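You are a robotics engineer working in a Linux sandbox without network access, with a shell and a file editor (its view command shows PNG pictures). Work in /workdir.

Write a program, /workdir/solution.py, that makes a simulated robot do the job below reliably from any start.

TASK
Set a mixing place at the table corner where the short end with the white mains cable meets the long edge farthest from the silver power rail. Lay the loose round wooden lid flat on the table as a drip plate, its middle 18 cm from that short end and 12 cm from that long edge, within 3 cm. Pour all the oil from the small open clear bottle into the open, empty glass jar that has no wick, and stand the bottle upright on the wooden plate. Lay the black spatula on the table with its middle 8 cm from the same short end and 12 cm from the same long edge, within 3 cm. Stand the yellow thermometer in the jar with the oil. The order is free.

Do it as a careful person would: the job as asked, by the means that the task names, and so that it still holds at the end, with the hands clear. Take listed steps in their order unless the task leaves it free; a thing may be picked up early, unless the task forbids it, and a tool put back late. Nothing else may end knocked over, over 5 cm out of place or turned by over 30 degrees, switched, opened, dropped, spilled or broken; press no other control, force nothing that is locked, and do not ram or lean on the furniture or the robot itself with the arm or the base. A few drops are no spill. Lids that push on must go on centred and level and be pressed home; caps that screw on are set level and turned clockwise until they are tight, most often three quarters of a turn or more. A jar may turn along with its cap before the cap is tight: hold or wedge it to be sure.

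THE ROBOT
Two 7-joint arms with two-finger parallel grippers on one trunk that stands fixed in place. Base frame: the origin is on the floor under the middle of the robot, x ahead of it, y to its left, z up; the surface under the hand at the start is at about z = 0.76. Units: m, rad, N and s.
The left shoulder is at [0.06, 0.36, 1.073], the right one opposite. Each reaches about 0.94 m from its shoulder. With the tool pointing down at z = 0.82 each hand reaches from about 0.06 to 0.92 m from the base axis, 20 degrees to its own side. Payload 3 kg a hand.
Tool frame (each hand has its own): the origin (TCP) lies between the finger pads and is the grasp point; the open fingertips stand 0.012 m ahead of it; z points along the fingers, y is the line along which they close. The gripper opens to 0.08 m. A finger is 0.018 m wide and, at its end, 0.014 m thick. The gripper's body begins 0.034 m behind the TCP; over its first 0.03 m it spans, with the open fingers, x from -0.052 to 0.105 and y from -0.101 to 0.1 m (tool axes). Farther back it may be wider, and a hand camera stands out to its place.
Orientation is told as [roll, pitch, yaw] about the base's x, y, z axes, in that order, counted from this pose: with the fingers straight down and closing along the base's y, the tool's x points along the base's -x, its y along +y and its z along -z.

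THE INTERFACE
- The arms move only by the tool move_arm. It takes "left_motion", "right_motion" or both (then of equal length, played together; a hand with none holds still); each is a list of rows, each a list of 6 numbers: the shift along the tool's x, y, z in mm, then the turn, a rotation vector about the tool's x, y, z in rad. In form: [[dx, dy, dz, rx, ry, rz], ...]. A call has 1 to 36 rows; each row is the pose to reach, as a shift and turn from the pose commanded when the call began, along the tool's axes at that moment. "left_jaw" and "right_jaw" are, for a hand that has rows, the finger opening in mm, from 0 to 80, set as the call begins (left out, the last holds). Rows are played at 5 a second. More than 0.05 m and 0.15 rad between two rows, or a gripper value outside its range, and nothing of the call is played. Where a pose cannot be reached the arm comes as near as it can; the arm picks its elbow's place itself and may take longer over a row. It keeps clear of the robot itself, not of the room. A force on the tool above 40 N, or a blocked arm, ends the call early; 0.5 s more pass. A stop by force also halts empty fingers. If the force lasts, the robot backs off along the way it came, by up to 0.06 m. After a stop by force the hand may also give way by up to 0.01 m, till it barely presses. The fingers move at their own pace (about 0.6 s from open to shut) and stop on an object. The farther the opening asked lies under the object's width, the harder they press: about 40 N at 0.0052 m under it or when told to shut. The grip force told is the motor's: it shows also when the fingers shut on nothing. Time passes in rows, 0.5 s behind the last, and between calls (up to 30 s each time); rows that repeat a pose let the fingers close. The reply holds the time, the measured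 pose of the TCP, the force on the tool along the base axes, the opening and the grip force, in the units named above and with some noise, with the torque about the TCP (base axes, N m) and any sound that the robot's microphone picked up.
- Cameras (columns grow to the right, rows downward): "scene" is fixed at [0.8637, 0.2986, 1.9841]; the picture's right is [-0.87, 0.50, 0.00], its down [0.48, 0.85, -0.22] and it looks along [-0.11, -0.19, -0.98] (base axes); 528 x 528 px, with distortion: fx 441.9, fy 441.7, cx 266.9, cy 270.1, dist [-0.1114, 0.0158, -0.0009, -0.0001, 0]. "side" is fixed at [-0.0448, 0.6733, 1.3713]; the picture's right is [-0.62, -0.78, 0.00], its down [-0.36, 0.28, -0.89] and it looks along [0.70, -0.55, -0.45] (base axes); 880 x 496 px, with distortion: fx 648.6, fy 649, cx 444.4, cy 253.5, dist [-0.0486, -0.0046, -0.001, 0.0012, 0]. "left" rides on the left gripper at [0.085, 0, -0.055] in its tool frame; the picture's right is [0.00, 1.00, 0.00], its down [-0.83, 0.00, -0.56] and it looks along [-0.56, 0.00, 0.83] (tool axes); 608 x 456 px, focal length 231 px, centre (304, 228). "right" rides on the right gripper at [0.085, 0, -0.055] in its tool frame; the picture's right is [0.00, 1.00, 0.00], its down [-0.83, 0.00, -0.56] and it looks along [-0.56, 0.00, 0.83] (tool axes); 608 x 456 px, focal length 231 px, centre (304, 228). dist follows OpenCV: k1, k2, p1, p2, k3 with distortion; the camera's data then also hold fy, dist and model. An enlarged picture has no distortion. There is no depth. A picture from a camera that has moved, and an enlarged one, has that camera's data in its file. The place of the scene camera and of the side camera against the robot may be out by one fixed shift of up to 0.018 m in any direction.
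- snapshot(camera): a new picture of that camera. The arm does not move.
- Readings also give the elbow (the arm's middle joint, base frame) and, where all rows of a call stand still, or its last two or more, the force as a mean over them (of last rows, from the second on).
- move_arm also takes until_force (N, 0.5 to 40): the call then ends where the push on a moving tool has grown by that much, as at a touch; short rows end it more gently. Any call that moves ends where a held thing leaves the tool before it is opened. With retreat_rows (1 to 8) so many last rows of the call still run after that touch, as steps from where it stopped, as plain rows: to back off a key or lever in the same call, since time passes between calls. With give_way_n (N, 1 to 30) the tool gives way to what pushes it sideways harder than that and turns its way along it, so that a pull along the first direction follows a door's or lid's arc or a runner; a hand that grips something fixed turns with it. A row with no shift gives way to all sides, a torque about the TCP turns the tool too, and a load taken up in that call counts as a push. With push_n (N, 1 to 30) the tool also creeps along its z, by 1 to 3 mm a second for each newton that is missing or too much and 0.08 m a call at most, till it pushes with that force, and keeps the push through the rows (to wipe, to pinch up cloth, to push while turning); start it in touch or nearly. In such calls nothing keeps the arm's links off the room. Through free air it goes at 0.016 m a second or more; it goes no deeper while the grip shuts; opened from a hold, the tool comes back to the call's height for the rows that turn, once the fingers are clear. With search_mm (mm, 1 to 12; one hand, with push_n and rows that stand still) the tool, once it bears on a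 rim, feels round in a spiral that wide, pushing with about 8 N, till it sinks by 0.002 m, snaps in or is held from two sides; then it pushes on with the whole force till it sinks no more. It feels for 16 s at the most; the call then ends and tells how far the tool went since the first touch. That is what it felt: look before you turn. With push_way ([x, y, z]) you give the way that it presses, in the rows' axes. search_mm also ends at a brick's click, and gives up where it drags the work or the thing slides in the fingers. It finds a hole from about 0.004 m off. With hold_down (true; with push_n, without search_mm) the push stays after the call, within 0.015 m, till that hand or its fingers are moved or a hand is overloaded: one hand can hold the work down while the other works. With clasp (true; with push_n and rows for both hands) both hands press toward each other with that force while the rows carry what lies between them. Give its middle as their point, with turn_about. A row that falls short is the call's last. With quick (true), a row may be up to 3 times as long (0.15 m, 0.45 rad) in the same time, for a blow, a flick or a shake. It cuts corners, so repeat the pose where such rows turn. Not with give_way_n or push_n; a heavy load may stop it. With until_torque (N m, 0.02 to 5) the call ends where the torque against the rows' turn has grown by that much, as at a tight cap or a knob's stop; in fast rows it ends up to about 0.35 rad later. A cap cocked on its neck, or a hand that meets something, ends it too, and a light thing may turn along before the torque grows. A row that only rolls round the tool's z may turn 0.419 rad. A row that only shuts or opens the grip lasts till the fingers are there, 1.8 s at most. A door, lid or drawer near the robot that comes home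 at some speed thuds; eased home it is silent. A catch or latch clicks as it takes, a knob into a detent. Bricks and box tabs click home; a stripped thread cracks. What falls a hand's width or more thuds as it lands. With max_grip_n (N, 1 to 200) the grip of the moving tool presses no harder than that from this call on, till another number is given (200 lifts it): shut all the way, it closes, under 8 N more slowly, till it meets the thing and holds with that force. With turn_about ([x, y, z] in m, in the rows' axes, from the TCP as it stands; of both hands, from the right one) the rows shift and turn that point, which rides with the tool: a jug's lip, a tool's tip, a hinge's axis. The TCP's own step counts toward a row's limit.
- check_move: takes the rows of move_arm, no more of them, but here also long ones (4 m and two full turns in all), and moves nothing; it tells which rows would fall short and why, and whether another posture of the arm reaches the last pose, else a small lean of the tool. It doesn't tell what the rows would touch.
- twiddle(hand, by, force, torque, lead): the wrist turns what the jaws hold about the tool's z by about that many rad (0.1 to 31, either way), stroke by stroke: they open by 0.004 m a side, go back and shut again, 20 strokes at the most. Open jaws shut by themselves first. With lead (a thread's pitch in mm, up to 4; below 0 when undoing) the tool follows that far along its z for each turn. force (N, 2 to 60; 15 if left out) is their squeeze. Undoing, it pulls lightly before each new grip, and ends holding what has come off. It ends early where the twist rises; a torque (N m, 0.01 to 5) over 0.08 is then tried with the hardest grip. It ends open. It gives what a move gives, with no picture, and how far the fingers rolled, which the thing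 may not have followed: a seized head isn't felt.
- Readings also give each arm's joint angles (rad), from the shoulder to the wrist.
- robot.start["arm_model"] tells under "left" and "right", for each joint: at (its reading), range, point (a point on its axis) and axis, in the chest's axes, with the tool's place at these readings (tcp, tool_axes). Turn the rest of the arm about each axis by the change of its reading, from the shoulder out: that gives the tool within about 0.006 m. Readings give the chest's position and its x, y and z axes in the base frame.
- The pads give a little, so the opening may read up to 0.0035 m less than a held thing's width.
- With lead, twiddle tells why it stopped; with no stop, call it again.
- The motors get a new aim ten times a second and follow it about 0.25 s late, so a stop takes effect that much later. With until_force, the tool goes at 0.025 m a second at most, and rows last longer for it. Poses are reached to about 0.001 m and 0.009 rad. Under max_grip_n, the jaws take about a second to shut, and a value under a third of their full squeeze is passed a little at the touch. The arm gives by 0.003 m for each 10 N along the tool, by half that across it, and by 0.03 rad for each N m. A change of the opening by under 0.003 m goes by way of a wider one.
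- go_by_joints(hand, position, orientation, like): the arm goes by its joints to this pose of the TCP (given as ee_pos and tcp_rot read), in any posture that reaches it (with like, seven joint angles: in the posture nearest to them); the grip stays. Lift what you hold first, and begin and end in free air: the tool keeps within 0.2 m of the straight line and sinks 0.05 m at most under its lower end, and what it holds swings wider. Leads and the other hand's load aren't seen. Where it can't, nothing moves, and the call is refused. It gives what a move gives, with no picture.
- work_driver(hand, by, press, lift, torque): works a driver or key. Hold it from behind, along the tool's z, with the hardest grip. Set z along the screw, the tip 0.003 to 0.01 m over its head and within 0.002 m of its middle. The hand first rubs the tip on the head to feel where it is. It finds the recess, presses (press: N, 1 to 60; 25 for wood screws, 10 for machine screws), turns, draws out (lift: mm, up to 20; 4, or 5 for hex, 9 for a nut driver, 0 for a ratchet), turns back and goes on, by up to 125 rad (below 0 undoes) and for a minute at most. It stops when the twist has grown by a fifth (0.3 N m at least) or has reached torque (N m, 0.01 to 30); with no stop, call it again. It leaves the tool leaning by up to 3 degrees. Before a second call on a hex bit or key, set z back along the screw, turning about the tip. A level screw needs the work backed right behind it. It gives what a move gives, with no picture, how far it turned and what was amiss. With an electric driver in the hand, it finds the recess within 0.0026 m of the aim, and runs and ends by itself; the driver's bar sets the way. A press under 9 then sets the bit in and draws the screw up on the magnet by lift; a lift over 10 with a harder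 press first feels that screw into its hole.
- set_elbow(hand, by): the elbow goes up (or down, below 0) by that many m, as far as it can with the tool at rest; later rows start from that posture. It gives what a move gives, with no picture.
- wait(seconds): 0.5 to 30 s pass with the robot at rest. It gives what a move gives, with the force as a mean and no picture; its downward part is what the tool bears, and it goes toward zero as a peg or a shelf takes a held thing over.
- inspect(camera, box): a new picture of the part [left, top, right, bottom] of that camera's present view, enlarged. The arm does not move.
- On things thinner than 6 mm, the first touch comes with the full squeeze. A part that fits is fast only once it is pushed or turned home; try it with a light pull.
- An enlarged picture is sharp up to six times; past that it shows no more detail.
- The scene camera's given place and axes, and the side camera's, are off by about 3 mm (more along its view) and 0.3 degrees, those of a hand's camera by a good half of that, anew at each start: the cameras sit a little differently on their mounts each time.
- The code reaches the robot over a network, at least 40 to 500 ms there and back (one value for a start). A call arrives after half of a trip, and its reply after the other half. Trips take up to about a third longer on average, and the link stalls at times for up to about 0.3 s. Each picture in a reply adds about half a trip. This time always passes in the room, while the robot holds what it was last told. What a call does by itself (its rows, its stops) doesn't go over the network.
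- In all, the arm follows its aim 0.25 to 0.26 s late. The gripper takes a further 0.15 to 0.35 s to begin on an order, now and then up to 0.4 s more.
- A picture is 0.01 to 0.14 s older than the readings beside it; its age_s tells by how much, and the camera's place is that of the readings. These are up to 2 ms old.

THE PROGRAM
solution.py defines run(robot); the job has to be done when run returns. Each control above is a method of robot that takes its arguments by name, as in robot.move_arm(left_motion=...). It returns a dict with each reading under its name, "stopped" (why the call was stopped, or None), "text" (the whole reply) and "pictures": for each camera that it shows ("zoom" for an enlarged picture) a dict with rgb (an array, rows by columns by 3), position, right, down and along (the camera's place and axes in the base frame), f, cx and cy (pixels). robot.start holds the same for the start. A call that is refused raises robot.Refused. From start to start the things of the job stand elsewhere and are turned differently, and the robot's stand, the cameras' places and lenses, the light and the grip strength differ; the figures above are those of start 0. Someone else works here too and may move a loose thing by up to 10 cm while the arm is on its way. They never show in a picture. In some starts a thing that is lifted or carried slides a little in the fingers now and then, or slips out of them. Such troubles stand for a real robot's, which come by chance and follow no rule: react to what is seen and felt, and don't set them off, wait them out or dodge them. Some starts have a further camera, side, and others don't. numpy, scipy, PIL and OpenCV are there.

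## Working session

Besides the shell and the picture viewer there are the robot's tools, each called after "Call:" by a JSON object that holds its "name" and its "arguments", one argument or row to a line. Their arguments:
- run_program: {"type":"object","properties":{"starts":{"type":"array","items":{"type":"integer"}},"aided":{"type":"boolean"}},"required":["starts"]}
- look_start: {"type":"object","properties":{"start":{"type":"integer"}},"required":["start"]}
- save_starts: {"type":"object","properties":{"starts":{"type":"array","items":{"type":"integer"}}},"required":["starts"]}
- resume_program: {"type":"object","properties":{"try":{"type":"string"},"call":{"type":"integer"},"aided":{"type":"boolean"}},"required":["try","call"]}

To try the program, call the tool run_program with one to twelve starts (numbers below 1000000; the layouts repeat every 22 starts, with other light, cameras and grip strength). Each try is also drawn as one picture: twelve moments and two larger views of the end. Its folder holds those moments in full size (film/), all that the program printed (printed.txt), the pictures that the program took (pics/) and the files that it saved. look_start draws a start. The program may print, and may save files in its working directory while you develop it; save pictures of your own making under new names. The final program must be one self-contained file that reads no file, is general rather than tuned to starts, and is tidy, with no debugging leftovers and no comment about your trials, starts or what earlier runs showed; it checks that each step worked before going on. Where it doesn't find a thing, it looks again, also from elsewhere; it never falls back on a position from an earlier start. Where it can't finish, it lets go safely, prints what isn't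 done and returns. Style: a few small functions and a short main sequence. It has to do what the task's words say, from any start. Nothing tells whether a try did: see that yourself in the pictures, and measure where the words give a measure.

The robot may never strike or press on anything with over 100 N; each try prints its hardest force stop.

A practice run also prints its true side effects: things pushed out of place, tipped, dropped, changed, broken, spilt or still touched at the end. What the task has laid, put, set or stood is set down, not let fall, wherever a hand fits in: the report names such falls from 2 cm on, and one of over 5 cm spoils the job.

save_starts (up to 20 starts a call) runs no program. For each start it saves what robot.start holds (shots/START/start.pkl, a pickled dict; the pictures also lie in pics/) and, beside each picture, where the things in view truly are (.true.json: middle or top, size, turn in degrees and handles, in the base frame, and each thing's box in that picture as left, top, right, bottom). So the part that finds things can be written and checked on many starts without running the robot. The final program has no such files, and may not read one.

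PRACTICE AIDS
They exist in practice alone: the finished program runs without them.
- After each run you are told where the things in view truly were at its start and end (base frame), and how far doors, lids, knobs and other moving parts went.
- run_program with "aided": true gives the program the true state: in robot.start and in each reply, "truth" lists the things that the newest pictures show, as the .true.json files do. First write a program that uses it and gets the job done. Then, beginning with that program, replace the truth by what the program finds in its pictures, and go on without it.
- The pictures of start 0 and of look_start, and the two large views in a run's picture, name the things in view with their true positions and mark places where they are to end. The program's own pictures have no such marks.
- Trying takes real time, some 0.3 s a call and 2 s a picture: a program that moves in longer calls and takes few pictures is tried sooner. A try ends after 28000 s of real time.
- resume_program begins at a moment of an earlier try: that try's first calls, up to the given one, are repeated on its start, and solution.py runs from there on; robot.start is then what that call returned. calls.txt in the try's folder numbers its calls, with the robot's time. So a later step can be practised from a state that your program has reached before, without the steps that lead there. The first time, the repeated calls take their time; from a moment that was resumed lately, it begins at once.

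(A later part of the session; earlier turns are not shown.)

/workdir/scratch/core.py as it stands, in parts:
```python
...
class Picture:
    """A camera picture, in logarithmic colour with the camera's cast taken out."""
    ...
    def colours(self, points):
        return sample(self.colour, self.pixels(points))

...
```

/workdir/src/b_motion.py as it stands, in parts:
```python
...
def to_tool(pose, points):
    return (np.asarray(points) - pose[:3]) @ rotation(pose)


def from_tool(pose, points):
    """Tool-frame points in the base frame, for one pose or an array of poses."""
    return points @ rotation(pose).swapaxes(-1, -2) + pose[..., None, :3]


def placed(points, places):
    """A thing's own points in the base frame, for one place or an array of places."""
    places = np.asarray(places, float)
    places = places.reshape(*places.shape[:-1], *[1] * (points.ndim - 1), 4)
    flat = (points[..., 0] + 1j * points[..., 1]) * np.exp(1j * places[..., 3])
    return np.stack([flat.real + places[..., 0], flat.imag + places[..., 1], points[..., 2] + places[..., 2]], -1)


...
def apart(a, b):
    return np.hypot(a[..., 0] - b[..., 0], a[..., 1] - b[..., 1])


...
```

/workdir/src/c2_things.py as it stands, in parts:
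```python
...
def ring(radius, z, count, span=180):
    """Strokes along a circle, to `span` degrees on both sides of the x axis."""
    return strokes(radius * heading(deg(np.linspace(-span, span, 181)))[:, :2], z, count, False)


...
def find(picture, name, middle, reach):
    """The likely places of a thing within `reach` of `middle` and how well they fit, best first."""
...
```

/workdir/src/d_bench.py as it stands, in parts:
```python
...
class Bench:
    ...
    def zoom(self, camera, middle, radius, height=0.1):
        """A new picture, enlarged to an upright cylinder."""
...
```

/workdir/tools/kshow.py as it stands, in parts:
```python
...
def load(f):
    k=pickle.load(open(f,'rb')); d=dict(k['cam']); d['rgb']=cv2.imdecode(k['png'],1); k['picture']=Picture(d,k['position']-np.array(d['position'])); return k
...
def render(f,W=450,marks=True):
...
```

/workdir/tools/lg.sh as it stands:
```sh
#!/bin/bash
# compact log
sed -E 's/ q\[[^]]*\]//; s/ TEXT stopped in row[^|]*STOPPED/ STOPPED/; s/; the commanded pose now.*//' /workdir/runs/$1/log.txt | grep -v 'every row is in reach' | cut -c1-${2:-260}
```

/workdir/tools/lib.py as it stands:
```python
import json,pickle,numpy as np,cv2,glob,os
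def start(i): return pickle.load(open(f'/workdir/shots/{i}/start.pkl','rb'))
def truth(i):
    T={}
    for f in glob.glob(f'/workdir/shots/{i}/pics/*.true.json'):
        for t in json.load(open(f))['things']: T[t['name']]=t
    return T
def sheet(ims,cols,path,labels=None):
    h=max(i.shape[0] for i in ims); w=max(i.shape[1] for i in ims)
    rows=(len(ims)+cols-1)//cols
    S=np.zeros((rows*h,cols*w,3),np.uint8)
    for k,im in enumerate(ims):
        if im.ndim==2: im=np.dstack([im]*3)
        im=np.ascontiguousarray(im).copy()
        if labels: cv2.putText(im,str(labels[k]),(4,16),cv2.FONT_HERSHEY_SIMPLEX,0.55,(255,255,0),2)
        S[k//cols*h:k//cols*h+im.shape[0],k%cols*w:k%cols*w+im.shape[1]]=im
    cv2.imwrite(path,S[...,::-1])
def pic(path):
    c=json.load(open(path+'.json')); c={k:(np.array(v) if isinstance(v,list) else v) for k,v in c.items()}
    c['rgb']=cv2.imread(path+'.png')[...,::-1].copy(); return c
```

Call:
{"name": "run_program", "arguments": {
  "starts": [11,12,13,14],
  "aided": true
}}

```text
start 11: the program ran to its end; ended at 267 s after 133 calls; force stops 0; side effects: none; picture: runs/015_start11/film.png
truly, at the start (base frame, m): wooden lid middle [0.679, -0.127, 0.771], turned -135.0 degrees; class table top [1.202, 0.452, 0.76], turned -135.0 degrees; oil bottle middle [0.781, 0.039, 0.805], turned -43.0 degrees; candle jar middle [0.547, 0.144, 0.8], turned 177.0 degrees; spatula middle [0.67, 0.194, 0.765], turned -45.0 degrees; thermometer middle [0.737, 0.296, 0.775], turned -135.0 degrees; jar top [0.547, 0.144, 0.77], turned 177.0 degrees; bottle stand middle [1.141, 0.327, 0.78], turned 43.0 degrees; melter lid middle [0.875, -0.029, 0.938], turned -127.0 degrees; wick tube middle [0.531, -0.208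, 0.766], turned -132.0 degrees; care card middle [0.717, -0.212, 0.762], turned -43.0 degrees; laminated menu middle [0.721, -0.158, 0.761], turned -43.0 degrees; laminated guide middle [0.725, -0.16, 0.762], turned -44.0 degrees; probe cap middle [0.685, 0.348, 0.766], turned -135.0 degrees; work mat middle [0.733, -0.159, 0.76], turned -43.0 degrees; wick sticker middle [0.68, 0.057, 0.762], turned -121.0 degrees
truly, at the end (base frame, m): wooden lid middle [0.474, 0.036, 0.768], turned -142.0 degrees; class table top [1.202, 0.452, 0.76], turned -135.0 degrees; oil bottle middle [0.472, 0.032, 0.822], turned 17.0 degrees; candle jar middle [0.547, 0.144, 0.8], turned 177.0 degrees; spatula middle [0.405, -0.037, 0.764], turned -48.0 degrees; thermometer middle [0.561, 0.113, 0.83], turned 22.0 degrees; jar top [0.547, 0.144, 0.77], turned 177.0 degrees; bottle stand middle [1.141, 0.327, 0.78], turned 43.0 degrees
truly, parts that move: melter heat switch turns from 0 (shut) to 14 (open) degrees: -0 at the start, -0 to -0 on the way, -0 at the end; melter handle turns from 0 (shut) to 132 (open) degrees: 0 at the start, 0 to 0 on the way, 0 at the end; power button slides from 0 (shut) to 1 (open) mm: -0 at the start, -0 to -0 on the way, -0 at the end; unit button slides from 0 (shut) to 1 (open) mm: -0 at the start, -0 to -0 on the way, -0 at the end; melter handle turns from 0 (shut) to 132 (open) degrees: 0 at the start, 0 to 0 on the way, 0 at the end; melter handle turns from 0 (shut) to 132 (open) degrees: 0 at the start, 0 to 0 on the way, 0 at the end; melter handle turns from 0 (shut) to 132 (open) degrees: 0 at the start, 0 to 0 on the way, 0 at the end
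The mixing place is set.

start 12: the program ran to its end; ended at 350 s after 140 calls; force stops 0; side effects: none; picture: runs/015_start12/film.png
truly, at the start (base frame, m): wooden lid middle [0.608, -0.198, 0.771], turned -135.0 degrees; class table top [1.132, 0.381, 0.76], turned -135.0 degrees; oil bottle middle [0.711, -0.031, 0.805], turned -43.0 degrees; candle jar middle [0.501, 0.088, 0.8], turned 116.0 degrees; spatula middle [0.593, 0.117, 0.765], turned -45.0 degrees; thermometer middle [0.666, 0.225, 0.775], turned -135.0 degrees; jar top [0.501, 0.088, 0.77], turned 116.0 degrees; bottle stand middle [1.177, 0.217, 0.78], turned -41.0 degrees; probe cap middle [0.614, 0.277, 0.766], turned -135.0 degrees; melter lid middle [0.889, 0.115, 0.938], turned 124.0 degrees; melter lid middle [0.804, -0.1, 0.938], turned -127.0 degrees; laminated guide middle [0.73, 0.261, 0.761], turned -134.0 degrees; laminated menu middle [0.733, 0.26, 0.762], turned -134.0 degrees; screw lid middle [0.809, 0.038, 0.84], turned -152.0 degrees; work mat middle [0.742, 0.247, 0.76], turned -135.0 degrees; wick tube middle [0.722, 0.06, 0.767], turned -42.0 degrees
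truly, at the end (base frame, m): wooden lid middle [0.405, -0.038, 0.768], turned -138.0 degrees; class table top [1.132, 0.381, 0.76], turned -135.0 degrees; oil bottle middle [0.402, -0.04, 0.822], turned -27.0 degrees; candle jar middle [0.501, 0.088, 0.8], turned 116.0 degrees; spatula middle [0.333, -0.108, 0.764], turned -49.0 degrees; thermometer middle [0.51, 0.069, 0.843], turned -156.0 degrees; jar top [0.501, 0.088, 0.77], turned 116.0 degrees; bottle stand middle [1.177, 0.217, 0.78], turned -41.0 degrees; wick tube middle [0.461, -0.279, 0.766], turned -132.0 degrees
truly, parts that move: melter handle turns from 0 (shut) to 132 (open) degrees: 0 at the start, 0 to 0 on the way, 0 at the end; melter heat switch turns from 0 (shut) to 14 (open) degrees: -0 at the start, -0 to -0 on the way, -0 at the end; power button slides from 0 (shut) to 1 (open) mm: -0 at the start, -0 to -0 on the way, -0 at the end; unit button slides from 0 (shut) to 1 (open) mm: -0 at the start, -0 to -0 on the way, -0 at the end; melter handle turns from 0 (shut) to 132 (open) degrees: 0 at the start, 0 to 0 on the way, 0 at the end; melter handle turns from 0 (shut) to 132 (open) degrees: 0 at the start, 0 to 0 on the way, 0 at the end; melter handle turns from 0 (shut) to 132 (open) degrees: 0 at the start, 0 to 0 on the way, 0 at the end
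The mixing place is set.

start 13: the program ran to its end; ended at 263 s after 129 calls; force stops 0; side effects: none; picture: runs/015_start13/film.png
truly, at the start (base frame, m): wooden lid middle [0.608, -0.198, 0.771], turned -135.0 degrees; class table top [1.132, 0.381, 0.76], turned -135.0 degrees; oil bottle middle [0.711, -0.031, 0.805], turned -43.0 degrees; candle jar middle [0.573, 0.044, 0.8], turned -125.0 degrees; spatula middle [0.602, 0.131, 0.765], turned -45.0 degrees; thermometer middle [0.666, 0.225, 0.775], turned -135.0 degrees; jar top [0.573, 0.044, 0.77], turned -125.0 degrees; bottle stand middle [1.165, 0.262, 0.78], turned -44.0 degrees; melter lid middle [0.804, -0.1, 0.938], turned -127.0 degrees; probe cap middle [0.614, 0.277, 0.766], turned -135.0 degrees; care card middle [0.646, -0.283, 0.762], turned -43.0 degrees; melter lid middle [0.889, 0.115, 0.938], turned 124.0 degrees; wick tube middle [0.461, -0.279, 0.766], turned -132.0 degrees; laminated guide middle [0.654, -0.231, 0.762], turned -44.0 degrees; laminated menu middle [0.651, -0.229, 0.761], turned -43.0 degrees
truly, at the end (base frame, m): wooden lid middle [0.404, -0.039, 0.768], turned -138.0 degrees; class table top [1.132, 0.381, 0.76], turned -135.0 degrees; oil bottle middle [0.405, -0.039, 0.822], turned 28.0 degrees; candle jar middle [0.573, 0.044, 0.8], turned -125.0 degrees; spatula middle [0.335, -0.112, 0.764], turned -47.0 degrees; thermometer middle [0.582, 0.025, 0.843], turned -158.0 degrees; jar top [0.573, 0.044, 0.77], turned -125.0 degrees; bottle stand middle [1.165, 0.262, 0.78], turned -44.0 degrees; wick tube middle [0.461, -0.279, 0.766], turned -132.0 degrees
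truly, parts that move: melter heat switch turns from 0 (shut) to 14 (open) degrees: -0 at the start, -0 to -0 on the way, -0 at the end; power button slides from 0 (shut) to 1 (open) mm: -0 at the start, -0 to -0 on the way, -0 at the end; unit button slides from 0 (shut) to 1 (open) mm: -0 at the start, -0 to -0 on the way, -0 at the end; melter handle turns from 0 (shut) to 132 (open) degrees: 0 at the start, 0 to 0 on the way, 0 at the end; melter handle turns from 0 (shut) to 132 (open) degrees: 0 at the start, 0 to 0 on the way, 0 at the end; melter handle turns from 0 (shut) to 132 (open) degrees: 0 at the start, 0 to 0 on the way, 0 at the end; melter handle turns from 0 (shut) to 132 (open) degrees: 0 at the start, 0 to 0 on the way, 0 at the end
The mixing place is set.

start 14: the program ran to its end; ended at 271 s after 134 calls; force stops 0; side effects: none; picture: runs/015_start14/film.png
truly, at the start (base frame, m): wooden lid middle [0.608, -0.198, 0.771], turned -135.0 degrees; class table top [1.132, 0.382, 0.76], turned -135.0 degrees; oil bottle middle [0.711, -0.031, 0.805], turned -43.0 degrees; candle jar middle [0.468, 0.11, 0.8], turned -82.0 degrees; spatula middle [0.568, 0.149, 0.765], turned -45.0 degrees; thermometer middle [0.666, 0.225, 0.775], turned -135.0 degrees; jar top [0.468, 0.11, 0.77], turned -82.0 degrees; bottle stand middle [1.234, 0.156, 0.78], turned -135.0 degrees; melter lid middle [0.804, -0.1, 0.938], turned -127.0 degrees; melter lid middle [0.889, 0.115, 0.938], turned 124.0 degrees; probe cap middle [0.614, 0.277, 0.766], turned -135.0 degrees; laminated guide middle [0.73, 0.261, 0.761], turned -134.0 degrees; laminated menu middle [0.733, 0.26, 0.762], turned -134.0 degrees; work mat middle [0.742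, 0.248, 0.76], turned -135.0 degrees; screw lid middle [0.809, 0.038, 0.84], turned -152.0 degrees; laminated guide middle [0.654, -0.23, 0.762], turned -44.0 degrees
truly, at the end (base frame, m): wooden lid middle [0.404, -0.041, 0.768], turned -138.0 degrees; class table top [1.132, 0.382, 0.76], turned -135.0 degrees; oil bottle middle [0.404, -0.041, 0.822], turned 29.0 degrees; candle jar middle [0.468, 0.11, 0.8], turned -82.0 degrees; spatula middle [0.334, -0.113, 0.764], turned -46.0 degrees; thermometer middle [0.48, 0.092, 0.843], turned -150.0 degrees; jar top [0.468, 0.11, 0.77], turned -82.0 degrees; bottle stand middle [1.234, 0.156, 0.78], turned -135.0 degrees; wick tube middle [0.461, -0.279, 0.766], turned -132.0 degrees
truly, parts that move: melter handle turns from 0 (shut) to 132 (open) degrees: 0 at the start, 0 to 0 on the way, 0 at the end; melter heat switch turns from 0 (shut) to 14 (open) degrees: -0 at the start, -0 to -0 on the way, -0 at the end; power button slides from 0 (shut) to 1 (open) mm: -0 at the start, -0 to -0 on the way, -0 at the end; unit button slides from 0 (shut) to 1 (open) mm: -0 at the start, -0 to -0 on the way, -0 at the end; melter handle turns from 0 (shut) to 132 (open) degrees: 0 at the start, 0 to 0 on the way, 0 at the end; melter handle turns from 0 (shut) to 132 (open) degrees: 0 at the start, 0 to 0 on the way, 0 at the end; melter handle turns from 0 (shut) to 132 (open) degrees: 0 at the start, 0 to 0 on the way, 0 at the end
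The mixing place is set.
```

```bash
cd /workdir && python3 tools/brief.py 015; grep -h ' wait ' runs/015*/log.txt | cut -c1-130
```

```text
== 015_start11
<6 bottle d1.26 0.70/0.66 ERR337> 
  10 lid right x0.000 yaw66 p0 [17 gap 0.0724] [23 touch z 0.7758] 
  31 spatula left x0.015 yaw-45 p15 [38 gap 0.01] [46 touch z 0.7774] {47 spatula [0.405, -0.037, 0.764] y-48.0 t4} 
  54 bottle left x0.002 yaw-189 p62 [61 gap 0.0385] [hold 1.15 0.,-0.5,-1.1 -0.d] [hold 1.19 0.,0.,-0.4 0.d] [hold 1.17 0.,-0.2,-1.5 0.d] [89 touch z 0.8512] <96 bottle d1.32 r0.02 LOW 0.49/0.36 e4> 
  101 thermometer left x0.000 yaw-47 p8 [108 gap 0.0447] [hold 0.94 0.4,0.2,1.9 3.1d] [hold 0.95 0.,0.,-0.8 -0.6d] [123 touch z 0.9067] {124 thermometer [0.561, 0.113, 0.83] y22.0 t138} <129 lid d1.34 r0.02 LOW 0.63 e2>
== 015_start12

  7 lid right x0.000 yaw76 p0 [14 gap 0.0727] <18 bottle d1.28 0.69 ERR118> [22 touch z 0.7752] 
  30 spatula left x0.015 yaw-45 p15 [37 gap 0.0101] <41 bottle d1.28 0.69 ERR115> {46 spatula [0.333, -0.108, 0.764] y-49.0 t4} 
  53 bottle right x0.002 yaw147 p62 [60 gap 0.0384] [hold 1.22 1.1,-0.2,-1.9 -0.d] [hold 1.22 -0.4,-0.2,1.9 0.d] [hold 1.17 0.,-0.5,-0.4 0.d] [89 touch z 0.8523] <96 bottle d1.34 r0.02 LOW 0.56/0.53 e4> 
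  102 thermometer left x0.000 yaw-43 p8 [109 gap 0.0447] [hold 0.91 0.4,0.,-3.4 1.9d] [hold 0.89 1.5,0.,0.8 1.9d] [hold 0.92 -1.5,0.,-0.8 -1.2d] {130 thermometer [0.51, 0.069, 0.843] y-156.0 t138}
== 015_start13

  7 lid right x0.000 yaw76 p0 [14 gap 0.0724] [20 touch z 0.7752] 
  28 spatula left x-0.030 yaw-45 p-15 [35 gap 0.0122] {42 spatula [0.335, -0.112, 0.764] y-47.0 t4} 
  49 bottle left x0.002 yaw-181 p62 [56 gap 0.0382] [hold 1.19 1.1,0.5,-3.7 -0.d] [hold 1.18 0.,0.2,-1.1 0.d] [hold 1.07 0.8,-0.2,0. 0.d] [85 touch z 0.852] <92 bottle d1.4 r0.02 LOW 0.55/0.25 e4> 
  97 thermometer left x0.000 yaw-43 p8 [104 gap 0.0449] [hold 0.91 0.,0.,-4.5 2.5d] [hold 0.94 -0.4,0.,0.4 0.d] {120 thermometer [0.582, 0.025, 0.843] y-158.0 t138}
== 015_start14

  7 lid right x0.000 yaw76 p0 [14 gap 0.0723] <17 bottle d1.27 0.64 ERR105> [22 touch z 0.7757] 
  30 spatula left x0.015 yaw-45 p30 [37 gap 0.0098] {46 spatula [0.334, -0.113, 0.764] y-46.0 t4} 
  53 bottle left x0.002 yaw-196 p62 [60 gap 0.0387] [hold 1.26 1.9,-0.2,-4.9 -0.d] [hold 1.29 -0.4,-0.2,0.8 0.d] [hold 1.18 0.,-0.2,-1.1 0.d] [88 touch z 0.8525] <95 bottle d1.36 r0.02 LOW 0.62/0.62 e4> <97 bottle d1.35 r0.014 LOW 0.58/0.34 e7> 
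  101 thermometer left x0.000 yaw-43 p8 [108 gap 0.0446] [hold 0.90 2.2,-0.5,-0.7 3.7d] [hold 0.93 -1.5,-0.5,-1.1 -0.6d] [123 touch z 0.9057] {124 thermometer [0.48, 0.092, 0.843] y-150.0 t139}
70 t=141.7 wait seconds=2 F[-0.7, -0.2, -1.4] [0.7, 0.6, 1.0] T[-0.01, -0.01, 0.02] [0.02, 0.0, -0.01]
71 t=144.3 wait seconds=2 F[0.5, -0.9, -1.6] [-0.1, -0.2, -0.2] T[0.02, -0.02, 0.03] [0.02, -0.01, 0.0]
75 t=168.4 wait seconds=10 F[0.5, 0.6, -0.7] [0.0, 0.0, 0.5] T[0.0, -0.02, 0.01] [0.02, 0.03, 0.01]
77 t=177.7 wait seconds=2 F[-0.2, 1.1, -1.5] [-0.4, 0.7, 0.0] T[0.01, -0.03, -0.01] [0.0, -0.04, -0.01]
78 t=180.3 wait seconds=2 F[0.1, -0.5, -0.8] [-0.2, 0.2, -0.2] T[-0.01, 0.01, 0.01] [0.0, 0.01, -0.02]
70 t=179.0 wait seconds=2 F[0.1, -0.5, -0.2] [-0.4, 0.8, -1.1] T[0.01, -0.02, -0.01] [-0.02, 0.01, 0.03]
71 t=182.1 wait seconds=2 F[0.4, -0.6, -0.5] [-0.1, 1.1, -2.3] T[0.0, 0.0, 0.02] [-0.01, -0.03, 0.0]
75 t=208.1 wait seconds=10 F[-0.1, 0.3, -0.6] [0.6, 0.4, -1.1] T[0.0, 0.01, -0.01] [0.01, -0.01, 0.02]
77 t=218.2 wait seconds=2 F[0.3, 0.6, -0.7] [0.0, 0.3, -0.8] T[0.0, -0.02, 0.0] [-0.01, -0.01, -0.01]
78 t=221.3 wait seconds=2 F[0.2, -0.2, 0.9] [0.0, 0.4, -1.0] T[0.0, 0.01, -0.03] [0.0, 0.01, -0.02]
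66 t=137.0 wait seconds=2 F[0.9, 0.2, -1.5] [0.3, 0.8, -0.1] T[0.01, 0.0, 0.01] [0.01, 0.02, 0.02]
67 t=139.6 wait seconds=2 F[-0.3, -0.4, -1.4] [-0.5, 0.8, 0.6] T[-0.03, 0.02, -0.02] [0.0, 0.03, 0.02]
71 t=163.5 wait seconds=10 F[-0.1, 0.0, -0.9] [0.0, -0.3, -0.1] T[0.04, 0.01, 0.0] [-0.01, 0.02, -0.02]
73 t=172.7 wait seconds=2 F[0.0, -0.2, -1.3] [0.5, -0.3, 0.6] T[0.04, -0.02, 0.02] [-0.01, -0.02, -0.01]
74 t=175.2 wait seconds=2 F[-0.5, 0.6, -1.4] [1.7, -1.0, -0.1] T[0.01, -0.02, 0.01] [-0.01, 0.01, -0.01]
69 t=142.1 wait seconds=2 F[0.3, 0.2, -1.7] [0.9, 1.1, -1.5] T[0.01, 0.01, 0.04] [-0.02, -0.02, -0.01]
70 t=144.9 wait seconds=2 F[0.1, 0.3, -0.9] [-0.2, -0.3, -0.3] T[0.02, 0.02, 0.0] [0.01, 0.01, 0.0]
74 t=169.1 wait seconds=10 F[0.2, 0.6, -1.1] [-0.6, -0.3, 0.0] T[0.03, -0.02, 0.02] [-0.03, 0.0, 0.02]
76 t=178.3 wait seconds=2 F[0.1, -0.2, -1.0] [-0.1, 0.1, -0.4] T[0.02, -0.03, -0.01] [0.03, -0.03, 0.03]
77 t=180.9 wait seconds=2 F[0.1, -0.2, -1.0] [-0.9, 0.3, -0.5] T[-0.01, 0.0, 0.0] [-0.01, -0.02, -0.01]
```

```bash
cd /workdir && tools/lg.sh 015_start11 210 | sed -n '/GRASP thermometer/,$p' | grep -v 'inspect' | cut -c1-200 | head -60
```

```text
   GRASP thermometer left [0.    0.    0.018 3.142 0.14 ] angle -3.96 5s
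102 t=212.5 move_arm left_jaw=66.0 left[16] p[0.7897, 0.2411, 1.0291] r[-0.005, 0.141, -0.824] F[0.4, -0.3, 0.7] gap 0.0659 g0.0
   FIND thermometer d=0.34 reach=0.125 fits 0.89 err right -0.5 xy -2.0,1.5 a 0.9 0.3s
104 t=215.4 move_arm  left[9] p[0.7902, 0.2411, 0.8372] r[-0.005, 0.14, -0.772] F[0.5, 1.2, 0.3] gap 0.0659 g0.1
   FIND thermometer d=0.16 reach=0.035 fits 0.94 err right -0.1 xy -1.2,1.0 a 1.6 1.1s
106 t=218.5 move_arm  left[6] p[0.7888, 0.2433, 0.8121] r[-0.005, 0.14, -0.763] F[-0.2, -0.2, 0.6] gap 0.0659 g0.1
107 t=221.7 move_arm until_force=3 left[13] p[0.7848, 0.2486, 0.7775] r[-0.005, 0.14, -0.763] F[-0.3, 0.4, -0.2] gap 0.0659 g0.1
108 t=223.9 move_arm left_jaw=0 max_grip_n=200 left[7] p[0.7849, 0.2486, 0.7776] r[-0.005, 0.14, -0.763] F[0.4, 0.2, 0.0] gap 0.0447 g29.2
   FIND jar d=1.29 reach=0.125 fits 0.40/0.30/0.28 err right 2.2 xy -2.2,1.4 0.2s
   FIND bottle d=1.32 reach=0.125 fits 0.72/0.32/0.31 err right 0.0 xy -2.3,0.3 0.2s
   CARRY to_stand z 0.808 mid [0.613 0.273] to [ 0.582  0.103  1.039 -0.934 -0.995] 4s
112 t=231.0 move_arm  left[26] p[0.5815, 0.1037, 1.0405] r[-0.005, -0.993, -0.936] F[-0.2, 0.1, 0.0] gap 0.0447 g29.4
      TRUTH thermometer [0.567, 0.125, 0.978] y-144.0 t155
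   HOLD thermometer fit 0.94 change mm [0.4 0.2 1.9] deg [1.  3.1] now [4.000e-04 2.000e-04 1.950e-02 3.159e+00 1.942e-01]
   FIND jar d=1.29 reach=0.125 fits 0.93/0.31/0.28 err right 1.9 xy -1.4,1.4 0.2s
   CARRY to_stand z 1.039 mid [0.581 0.104] to [ 0.581  0.105  1.04  -0.934 -0.94 ] 2s
116 t=236.7 move_arm  left[5] p[0.5813, 0.1048, 1.0405] r[-0.003, -0.943, -0.937] F[0.5, -0.8, -0.1] gap 0.0447 g29.1
      TRUTH thermometer [0.565, 0.129, 0.98] y-144.0 t152
   HOLD thermometer fit 0.95 change mm [ 0.   0.  -0.8] deg [ 1.  -0.6] now [4.000e-04 0.000e+00 1.870e-02 3.159e+00 1.833e-01]
   FIND jar d=1.29 reach=0.125 fits 0.93/0.31/0.30 err right 1.8 xy -1.2,1.4 0.2s
   CARRY to_stand z 1.040 mid [0.581 0.104] to [ 0.581  0.104  1.04  -0.934 -0.951] 1s
120 t=242.0 move_arm  left[5] p[0.5813, 0.1049, 1.0403] r[-0.007, -0.951, -0.936] F[0.1, 0.4, -0.4] gap 0.0447 g29.1
121 t=245.7 move_arm until_force=2 left[15] p[0.5795, 0.1065, 0.9826] r[-0.007, -0.951, -0.936] F[-0.4, -0.3, 0.0] gap 0.0447 g28.5
      TRUTH thermometer [0.563, 0.13, 0.921] y-144.0 t153
122 t=249.1 move_arm until_force=2 left[14] p[0.5708, 0.1191, 0.9349] r[-0.007, -0.951, -0.936] F[-0.2, 0.2, -0.2] gap 0.0447 g28.9
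      TRUTH thermometer [0.555, 0.143, 0.874] y-144.0 t153
123 t=253.5 move_arm until_force=1.5 left[25] p[0.5776, 0.1087, 0.9067] r[-0.004, -0.782, -0.935] F[-0.2, -0.9, -0.6] gap 0.0447 g29.0 STOPPED stopped in row 19 (left hand): the force on the tool chan
      TRUTH thermometer [0.557, 0.138, 0.849] y-144.0 t146
124 t=255.9 move_arm left_jaw=66.0 max_grip_n=200 left[7] p[0.5778, 0.1088, 0.9067] r[-0.005, -0.782, -0.935] F[0.6, 0.5, 0.0] gap 0.0655 g0.1
      TRUTH thermometer [0.561, 0.113, 0.83] y22.0 t138
125 t=258.1 move_arm  left[8] p[0.569, 0.1214, 0.9218] r[0.005, -0.776, -0.94] F[0.2, -0.2, 0.1] gap 0.0655 g0.0
126 t=260.5 move_arm  left[9] p[0.5522, 0.1442, 1.0295] r[0.005, -0.776, -0.94] F[-0.3, 0.1, 0.6] gap 0.0655 g0.2
127 t=264.4 move_arm left_jaw=80.0 left[14] p[0.4191, 0.4992, 1.1229] r[-0.002, -0.344, -1.22] F[-0.6, 0.2, -0.3] gap 0.0798 g0.1
128 t=265.3 set_elbow hand=left by=0.2 p[0.4195, 0.4993, 1.1228] r[0.0, -0.344, -1.22]
   FIND lid d=1.34 reach=0.02 fits 0.63 err right 1.4 xy 1.0,2.0 0.0s
   FIND jar d=1.29 reach=0.02 fits 0.95 err right 2.7 xy -2.7,1.7 0.0s
   FIND bottle d=1.32 reach=0.02 fits 0.50/0.17/0.14 err right 0.0 xy -4.0,-0.2 0.0s
   FIND bottle d=1.33 reach=0.014 fits 0.72 err right 0.0 xy -2.0,0.3 0.1s
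   FIND spatula d=1.39 reach=0.02 fits 0.92/0.56 err right 2.5 xy 0.1,2.7 a 0.7 0.2s
   SURVEY undone [] corner [ 0.263 -0.008  0.76 ] fixtures [('melter', [0.876, -0.022]), ('melter', [0.961, 0.183]), ('closed jar', [0.878, 0.111])] shifts {'left': -0.0014, 'right': 0.0006, 'scene': 
```

```bash
cd /workdir && grep -A1 -E '^(5|6|7|8|9) t' runs/015_start11/log.txt | grep FIND | cut -c1-120; grep 'FIND bottle' runs/015_start11/log.txt | head -4;  python3 tools/kshow.py 015_start11:006_find_bott,007_find_bott,008_find_bott 015_start12:017_find_bott,018,041 015_start14:017,097; ls runs/015_start11/film
```

```text
   FIND lid d=1.26 reach=0.45 fits 1.03 err right 2.8 xy -1.9,2.2 0.1s
   FIND bottle d=1.17 reach=0.014 fits 0.61 err right 123.0 xy 233.1,243.9 0.2s
   FIND bottle d=1.22 reach=0.014 fits 0.93 err right 2.5 xy -1.7,1.9 0.2s
   FIND bottle d=1.17 reach=0.014 fits 0.43 err right -61.2 xy 300.6,72.2 0.2s
   FIND bottle d=1.26 reach=0.45 fits 0.70/0.66/0.46 err right 121.3 xy 234.1,242.4 0.6s
   FIND bottle d=1.17 reach=0.014 fits 0.61 err right 123.0 xy 233.1,243.9 0.2s
   FIND bottle d=1.22 reach=0.014 fits 0.93 err right 2.5 xy -1.7,1.9 0.2s
   FIND bottle d=1.17 reach=0.014 fits 0.43 err right -61.2 xy 300.6,72.2 0.2s
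00_0s.png
01_23s.png
02_43s.png
03_57s.png
04_75s.png
05_96s.png
06_113s.png
07_137s.png
08_168s.png
09_187s.png
10_224s.png
11_267s.png
```

View /workdir/view/a.png

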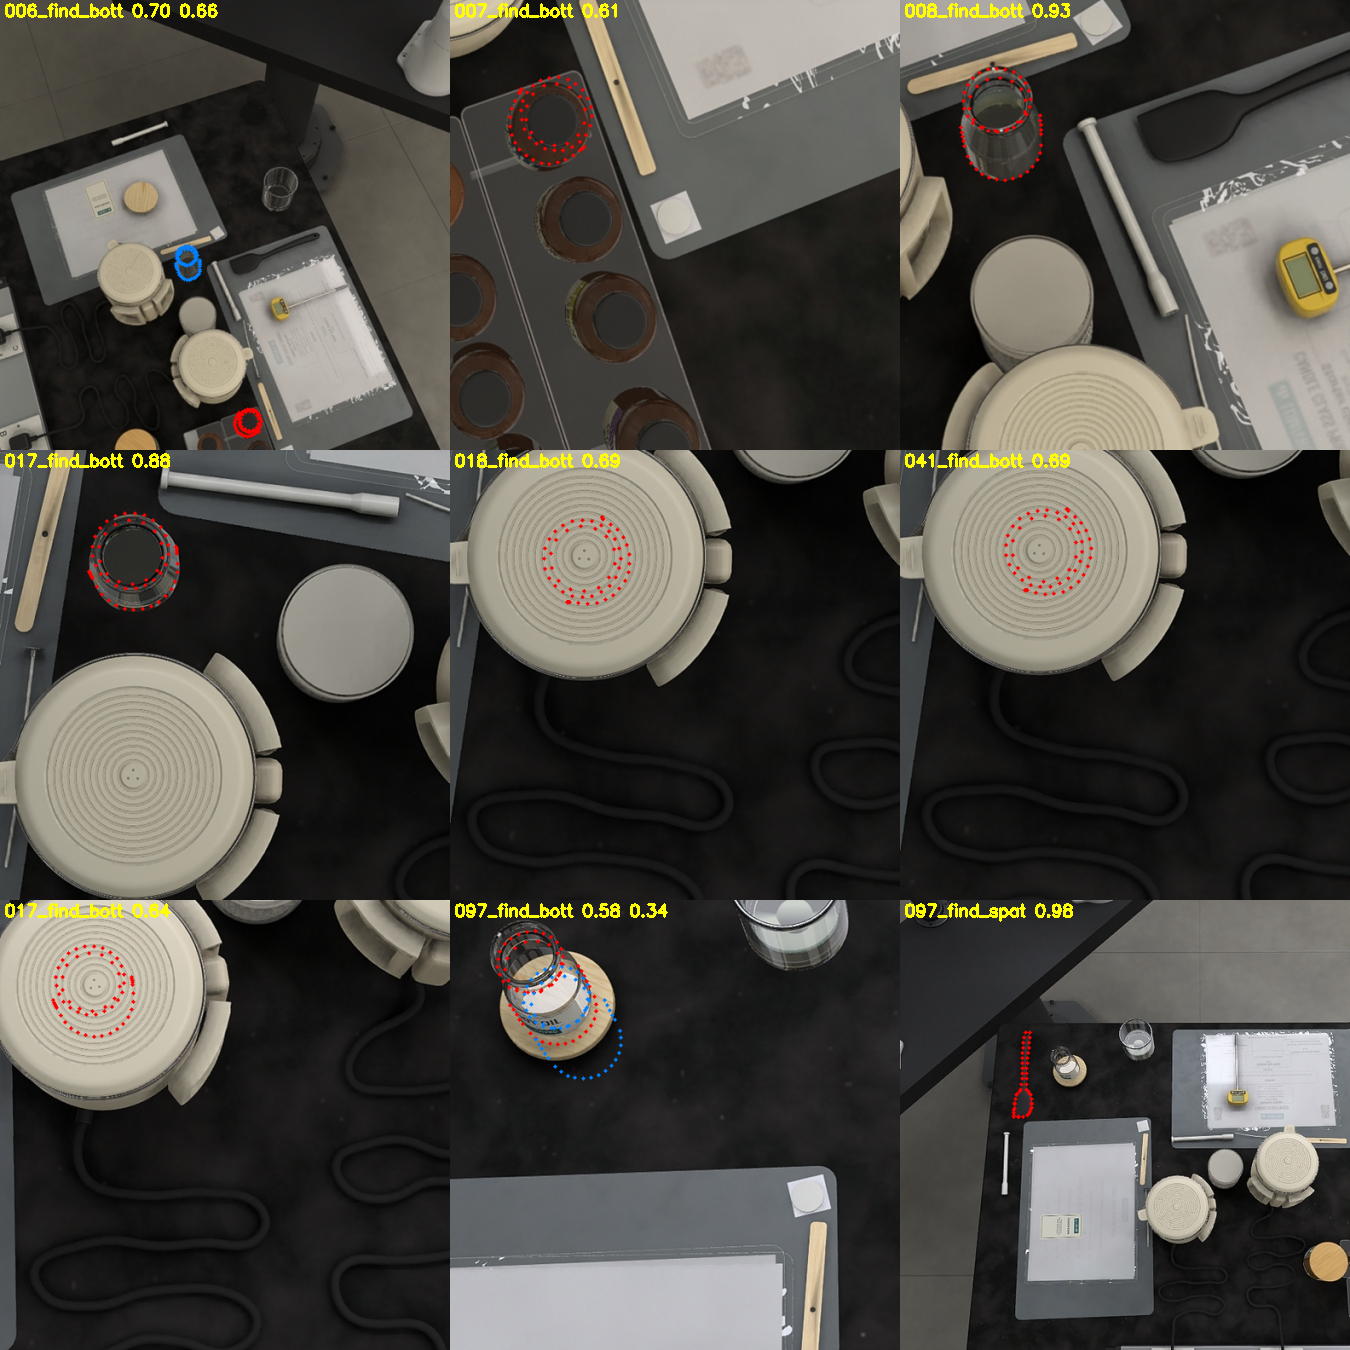

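```bash
cd /workdir && cat > scratch/c1.py <<'EOF'
import sys; sys.path.insert(0,'/workdir/tools')
from kshow import *
spots=np.vstack([ring(19,45,12)[:,0]])
for f in sorted(glob.glob('/workdir/runs/01[345]*/k_0[0-5]*_find_bott.pkl')):
    k=load(f); P=k['picture']; t=np.array(k['truth']['oil bottle']['centre'])
    if k['reach']==0.125 and np.linalg.norm(P.position-t)>.6: continue
    o=[]
    for pl,fit in find(P,'bottle',k['middle'],k['reach'])[:3]:
        if fit<.45: continue
        c=P.colours(placed(spots,pl)); o.append(f"{'T' if apart(pl,t)<.015 else 'f'} {fit:.2f} rg{np.median(c[:,0]-c[:,1]):.2f} rb{np.median(c[:,0]-c[:,2]):.2f}")
    if '006' in f or k['reach']<.1: print(f[14:-14],' | '.join(o))
print('empty plate')
o=[]
for f in sorted(glob.glob('/workdir/runs/01[345]*/k_0[2-7]*_find_lid.pkl')):
    k=load(f); P=k['picture']; t=np.array(k['truth']['wooden lid']['centre']); b=np.array(k['truth']['oil bottle']['centre'])
    if apart(t,b)>.1: 
        r=find(P,'bottle',np.array([*t[:2],.777,0]),.03); o.append(f'{r[0][1]:.2f}@{np.linalg.norm(P.position-t):.1f}')
print(*o)
EOF
OMP_NUM_THREADS=1 python3 scratch/c1.py
```

```text
013_start0/k_051 T 0.85 rg-0.02 rb-0.01
014_start0/k_006 T 0.72 rg-0.01 rb0.01 | f 0.52 rg0.00 rb0.02 | f 0.50 rg0.01 rb0.00
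014_start0/k_055 T 0.86 rg-0.01 rb-0.00
014_start3/k_006 T 0.83 rg-0.01 rb-0.00 | f 0.51 rg-0.00 rb-0.01
014_start3/k_032 T 0.88 rg-0.02 rb-0.00
015_start11/k_006 f 0.70 rg0.20 rb0.30 | T 0.66 rg-0.02 rb-0.00 | f 0.46 rg-0.01 rb-0.00
015_start11/k_007 f 0.61 rg0.24 rb0.41
015_start11/k_008 T 0.93 rg-0.01 rb0.02
015_start11/k_009 
015_start11/k_030 T 0.66 rg-0.02 rb-0.01
015_start11/k_053 T 0.66 rg-0.02 rb-0.01
015_start11/k_058 T 0.82 rg-0.01 rb0.00
015_start12/k_006 T 0.94 rg-0.00 rb0.02 | f 0.56 rg-0.02 rb-0.02 | f 0.47 rg-0.00 rb-0.01
015_start12/k_017 T 0.88 rg-0.02 rb-0.04
015_start12/k_018 f 0.69 rg0.02 rb0.08
015_start12/k_029 T 0.94 rg0.00 rb0.01
015_start12/k_040 T 0.87 rg-0.02 rb-0.03
015_start12/k_041 f 0.69 rg0.02 rb0.09
015_start12/k_052 T 0.94 rg-0.00 rb0.03
015_start12/k_057 T 0.88 rg-0.01 rb0.00
015_start13/k_006 T 0.70 rg-0.01 rb0.01 | f 0.53 rg-0.00 rb-0.00 | f 0.52 rg0.00 rb-0.00
015_start13/k_027 T 0.70 rg-0.01 rb0.01
015_start13/k_048 T 0.71 rg-0.01 rb0.01
015_start13/k_053 T 0.88 rg-0.01 rb0.00
015_start14/k_006 T 0.85 rg-0.01 rb0.01 | f 0.54 rg-0.00 rb-0.01 | f 0.53 rg-0.03 rb-0.07
015_start14/k_016 T 0.92 rg-0.02 rb-0.02
015_start14/k_017 f 0.64 rg0.02 rb0.09
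015_start14/k_029 T 0.85 rg-0.01 rb0.01
015_start14/k_039 T 0.82 rg-0.02 rb-0.04
015_start14/k_040 f 0.64 rg0.02 rb0.09
015_start14/k_052 T 0.86 rg-0.01 rb0.01
015_start14/k_057 T 0.86 rg-0.01 rb0.01
empty plate
0.37@1.3 0.37@1.3 0.37@1.3 0.37@1.3 0.46@1.3 0.46@1.3 0.32@0.3 0.29@1.3 0.29@1.3 0.33@0.3 0.42@1.3 0.42@1.3 0.31@0.3 0.31@1.4 0.31@1.4 0.24@1.4 0.28@0.3 0.38@1.4 0.37@1.4
```

```bash
cd /workdir && cat > scratch/c2.py <<'EOF'
import sys; sys.path.insert(0,'/workdir/tools')
from kshow import *
o=[]
for i in range(40):
    s=start(i); T=truth(i); P=Picture(s['pictures']['scene'])
    if 'wooden lid' not in T: continue
    c=P.colours(placed(ring(15,18,8)[:,0],[*T['wooden lid']['centre'][:2],.76,0])); o.append(f"{np.median(c[:,0]-c[:,1]):.2f}/{np.median(c[:,0]-c[:,2]):.2f}")
print(*o)
EOF
OMP_NUM_THREADS=1 python3 scratch/c2.py; python3 - <<'EOF'
import sys; sys.path.insert(0,'/workdir/tools')
from kshow import *
R=[render(f,440,False) for f in [sorted(glob.glob(f'/workdir/runs/{r}/k_*hold_bott.pkl'))[0] for r in ('015_start11','015_start12','015_start13')]+[sorted(glob.glob(f'/workdir/runs/{r}/k_*hold_bott.pkl'))[1] for r in ('015_start11','015_start12','015_start13')]]
ims=[r[0] for r in R]
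for r in ('015_start11','015_start12','015_start13'):
    im=cv2.imread(sorted(glob.glob(f'/workdir/runs/{r}/pics/*zoom.png'))[-2])[...,::-1]; s=min(440/im.shape[1],330/im.shape[0]); ims.append(cv2.resize(im,None,fx=s,fy=s))
sheet(ims,3,'/workdir/view/a.png')
EOF
```

```text
0.10/0.31 0.07/0.27 0.10/0.32 0.10/0.31 0.09/0.29 0.09/0.30 0.07/0.27 0.09/0.30 0.08/0.28 0.09/0.29 0.09/0.29 0.10/0.32 0.10/0.31 0.10/0.30 0.10/0.30 0.10/0.30 0.09/0.30 0.10/0.30 0.10/0.31 0.10/0.30 0.09/0.29 0.10/0.30 0.08/0.28 0.08/0.29 0.09/0.31 0.09/0.30 0.10/0.31 0.09/0.30 0.10/0.30 0.11/0.33 0.10/0.30 0.07/0.27 0.09/0.30 0.10/0.31 0.10/0.31 0.10/0.31 0.10/0.31 0.09/0.29 0.09/0.29 0.09/0.30
```

View /workdir/view/a.png

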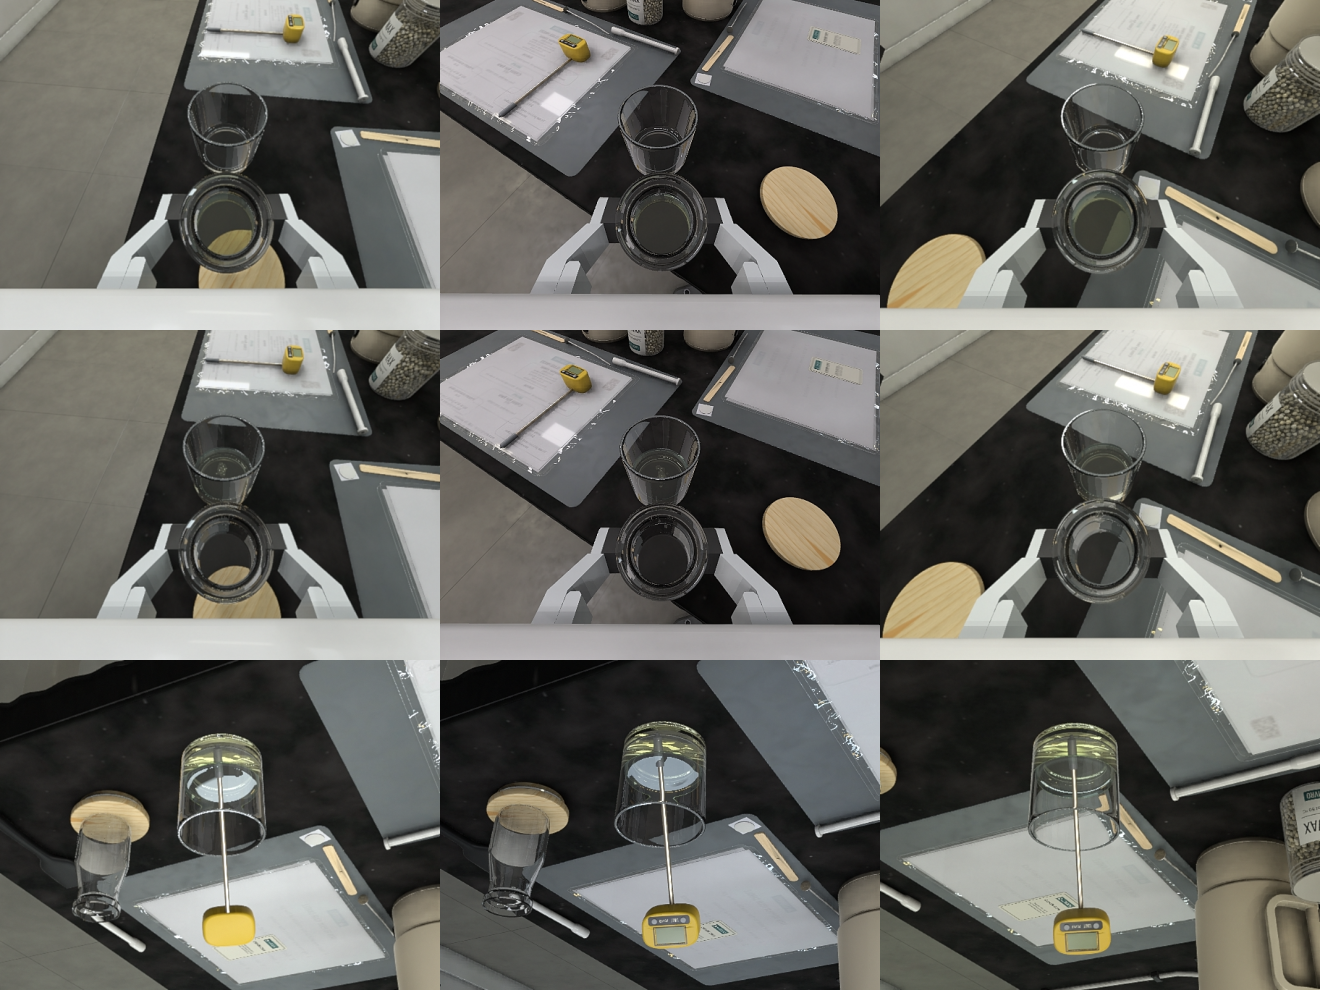

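```bash
cd /workdir && cat > scratch/c3.py <<'EOF'
import sys; sys.path.insert(0,'/workdir/tools')
from kshow import *
for d in sorted(glob.glob('/workdir/runs/01[3-9]*')+glob.glob('/workdir/runs/0[2-9]*')):
    o=[]
    for f in sorted(glob.glob(d+'/k_*hold_bott.pkl')):
        k=load(f); P=k['picture']
        pts=np.vstack([ring(r,60,16)[:,0] for r in (4,8,12)])
        c=P.colours(from_tool(k['pose'],to_tool(k['hold'],pts))); o.append(f"{np.median(c[:,1]-c[:,2]):.3f}({np.median(c.mean(1)):.1f})")
    print(d[-11:],*o)
EOF
OMP_NUM_THREADS=1 python3 scratch/c3.py
```

```text
/013_start0 0.042(4.2) -0.011(3.9) 0.205(4.9)
/014_start0 0.040(4.2) -0.017(3.9) 0.208(4.9)
/014_start3 0.056(4.2) 0.056(4.1) 0.004(3.9) 0.205(4.9)
015_start11 0.048(4.2) -0.006(3.9) 0.199(5.1)
015_start12 0.061(4.1) 0.011(3.8) 0.228(4.9)
015_start13 0.059(4.2) -0.005(4.0) 0.211(5.0)
015_start14 0.043(4.1) -0.002(3.9) 0.209(4.9)
```

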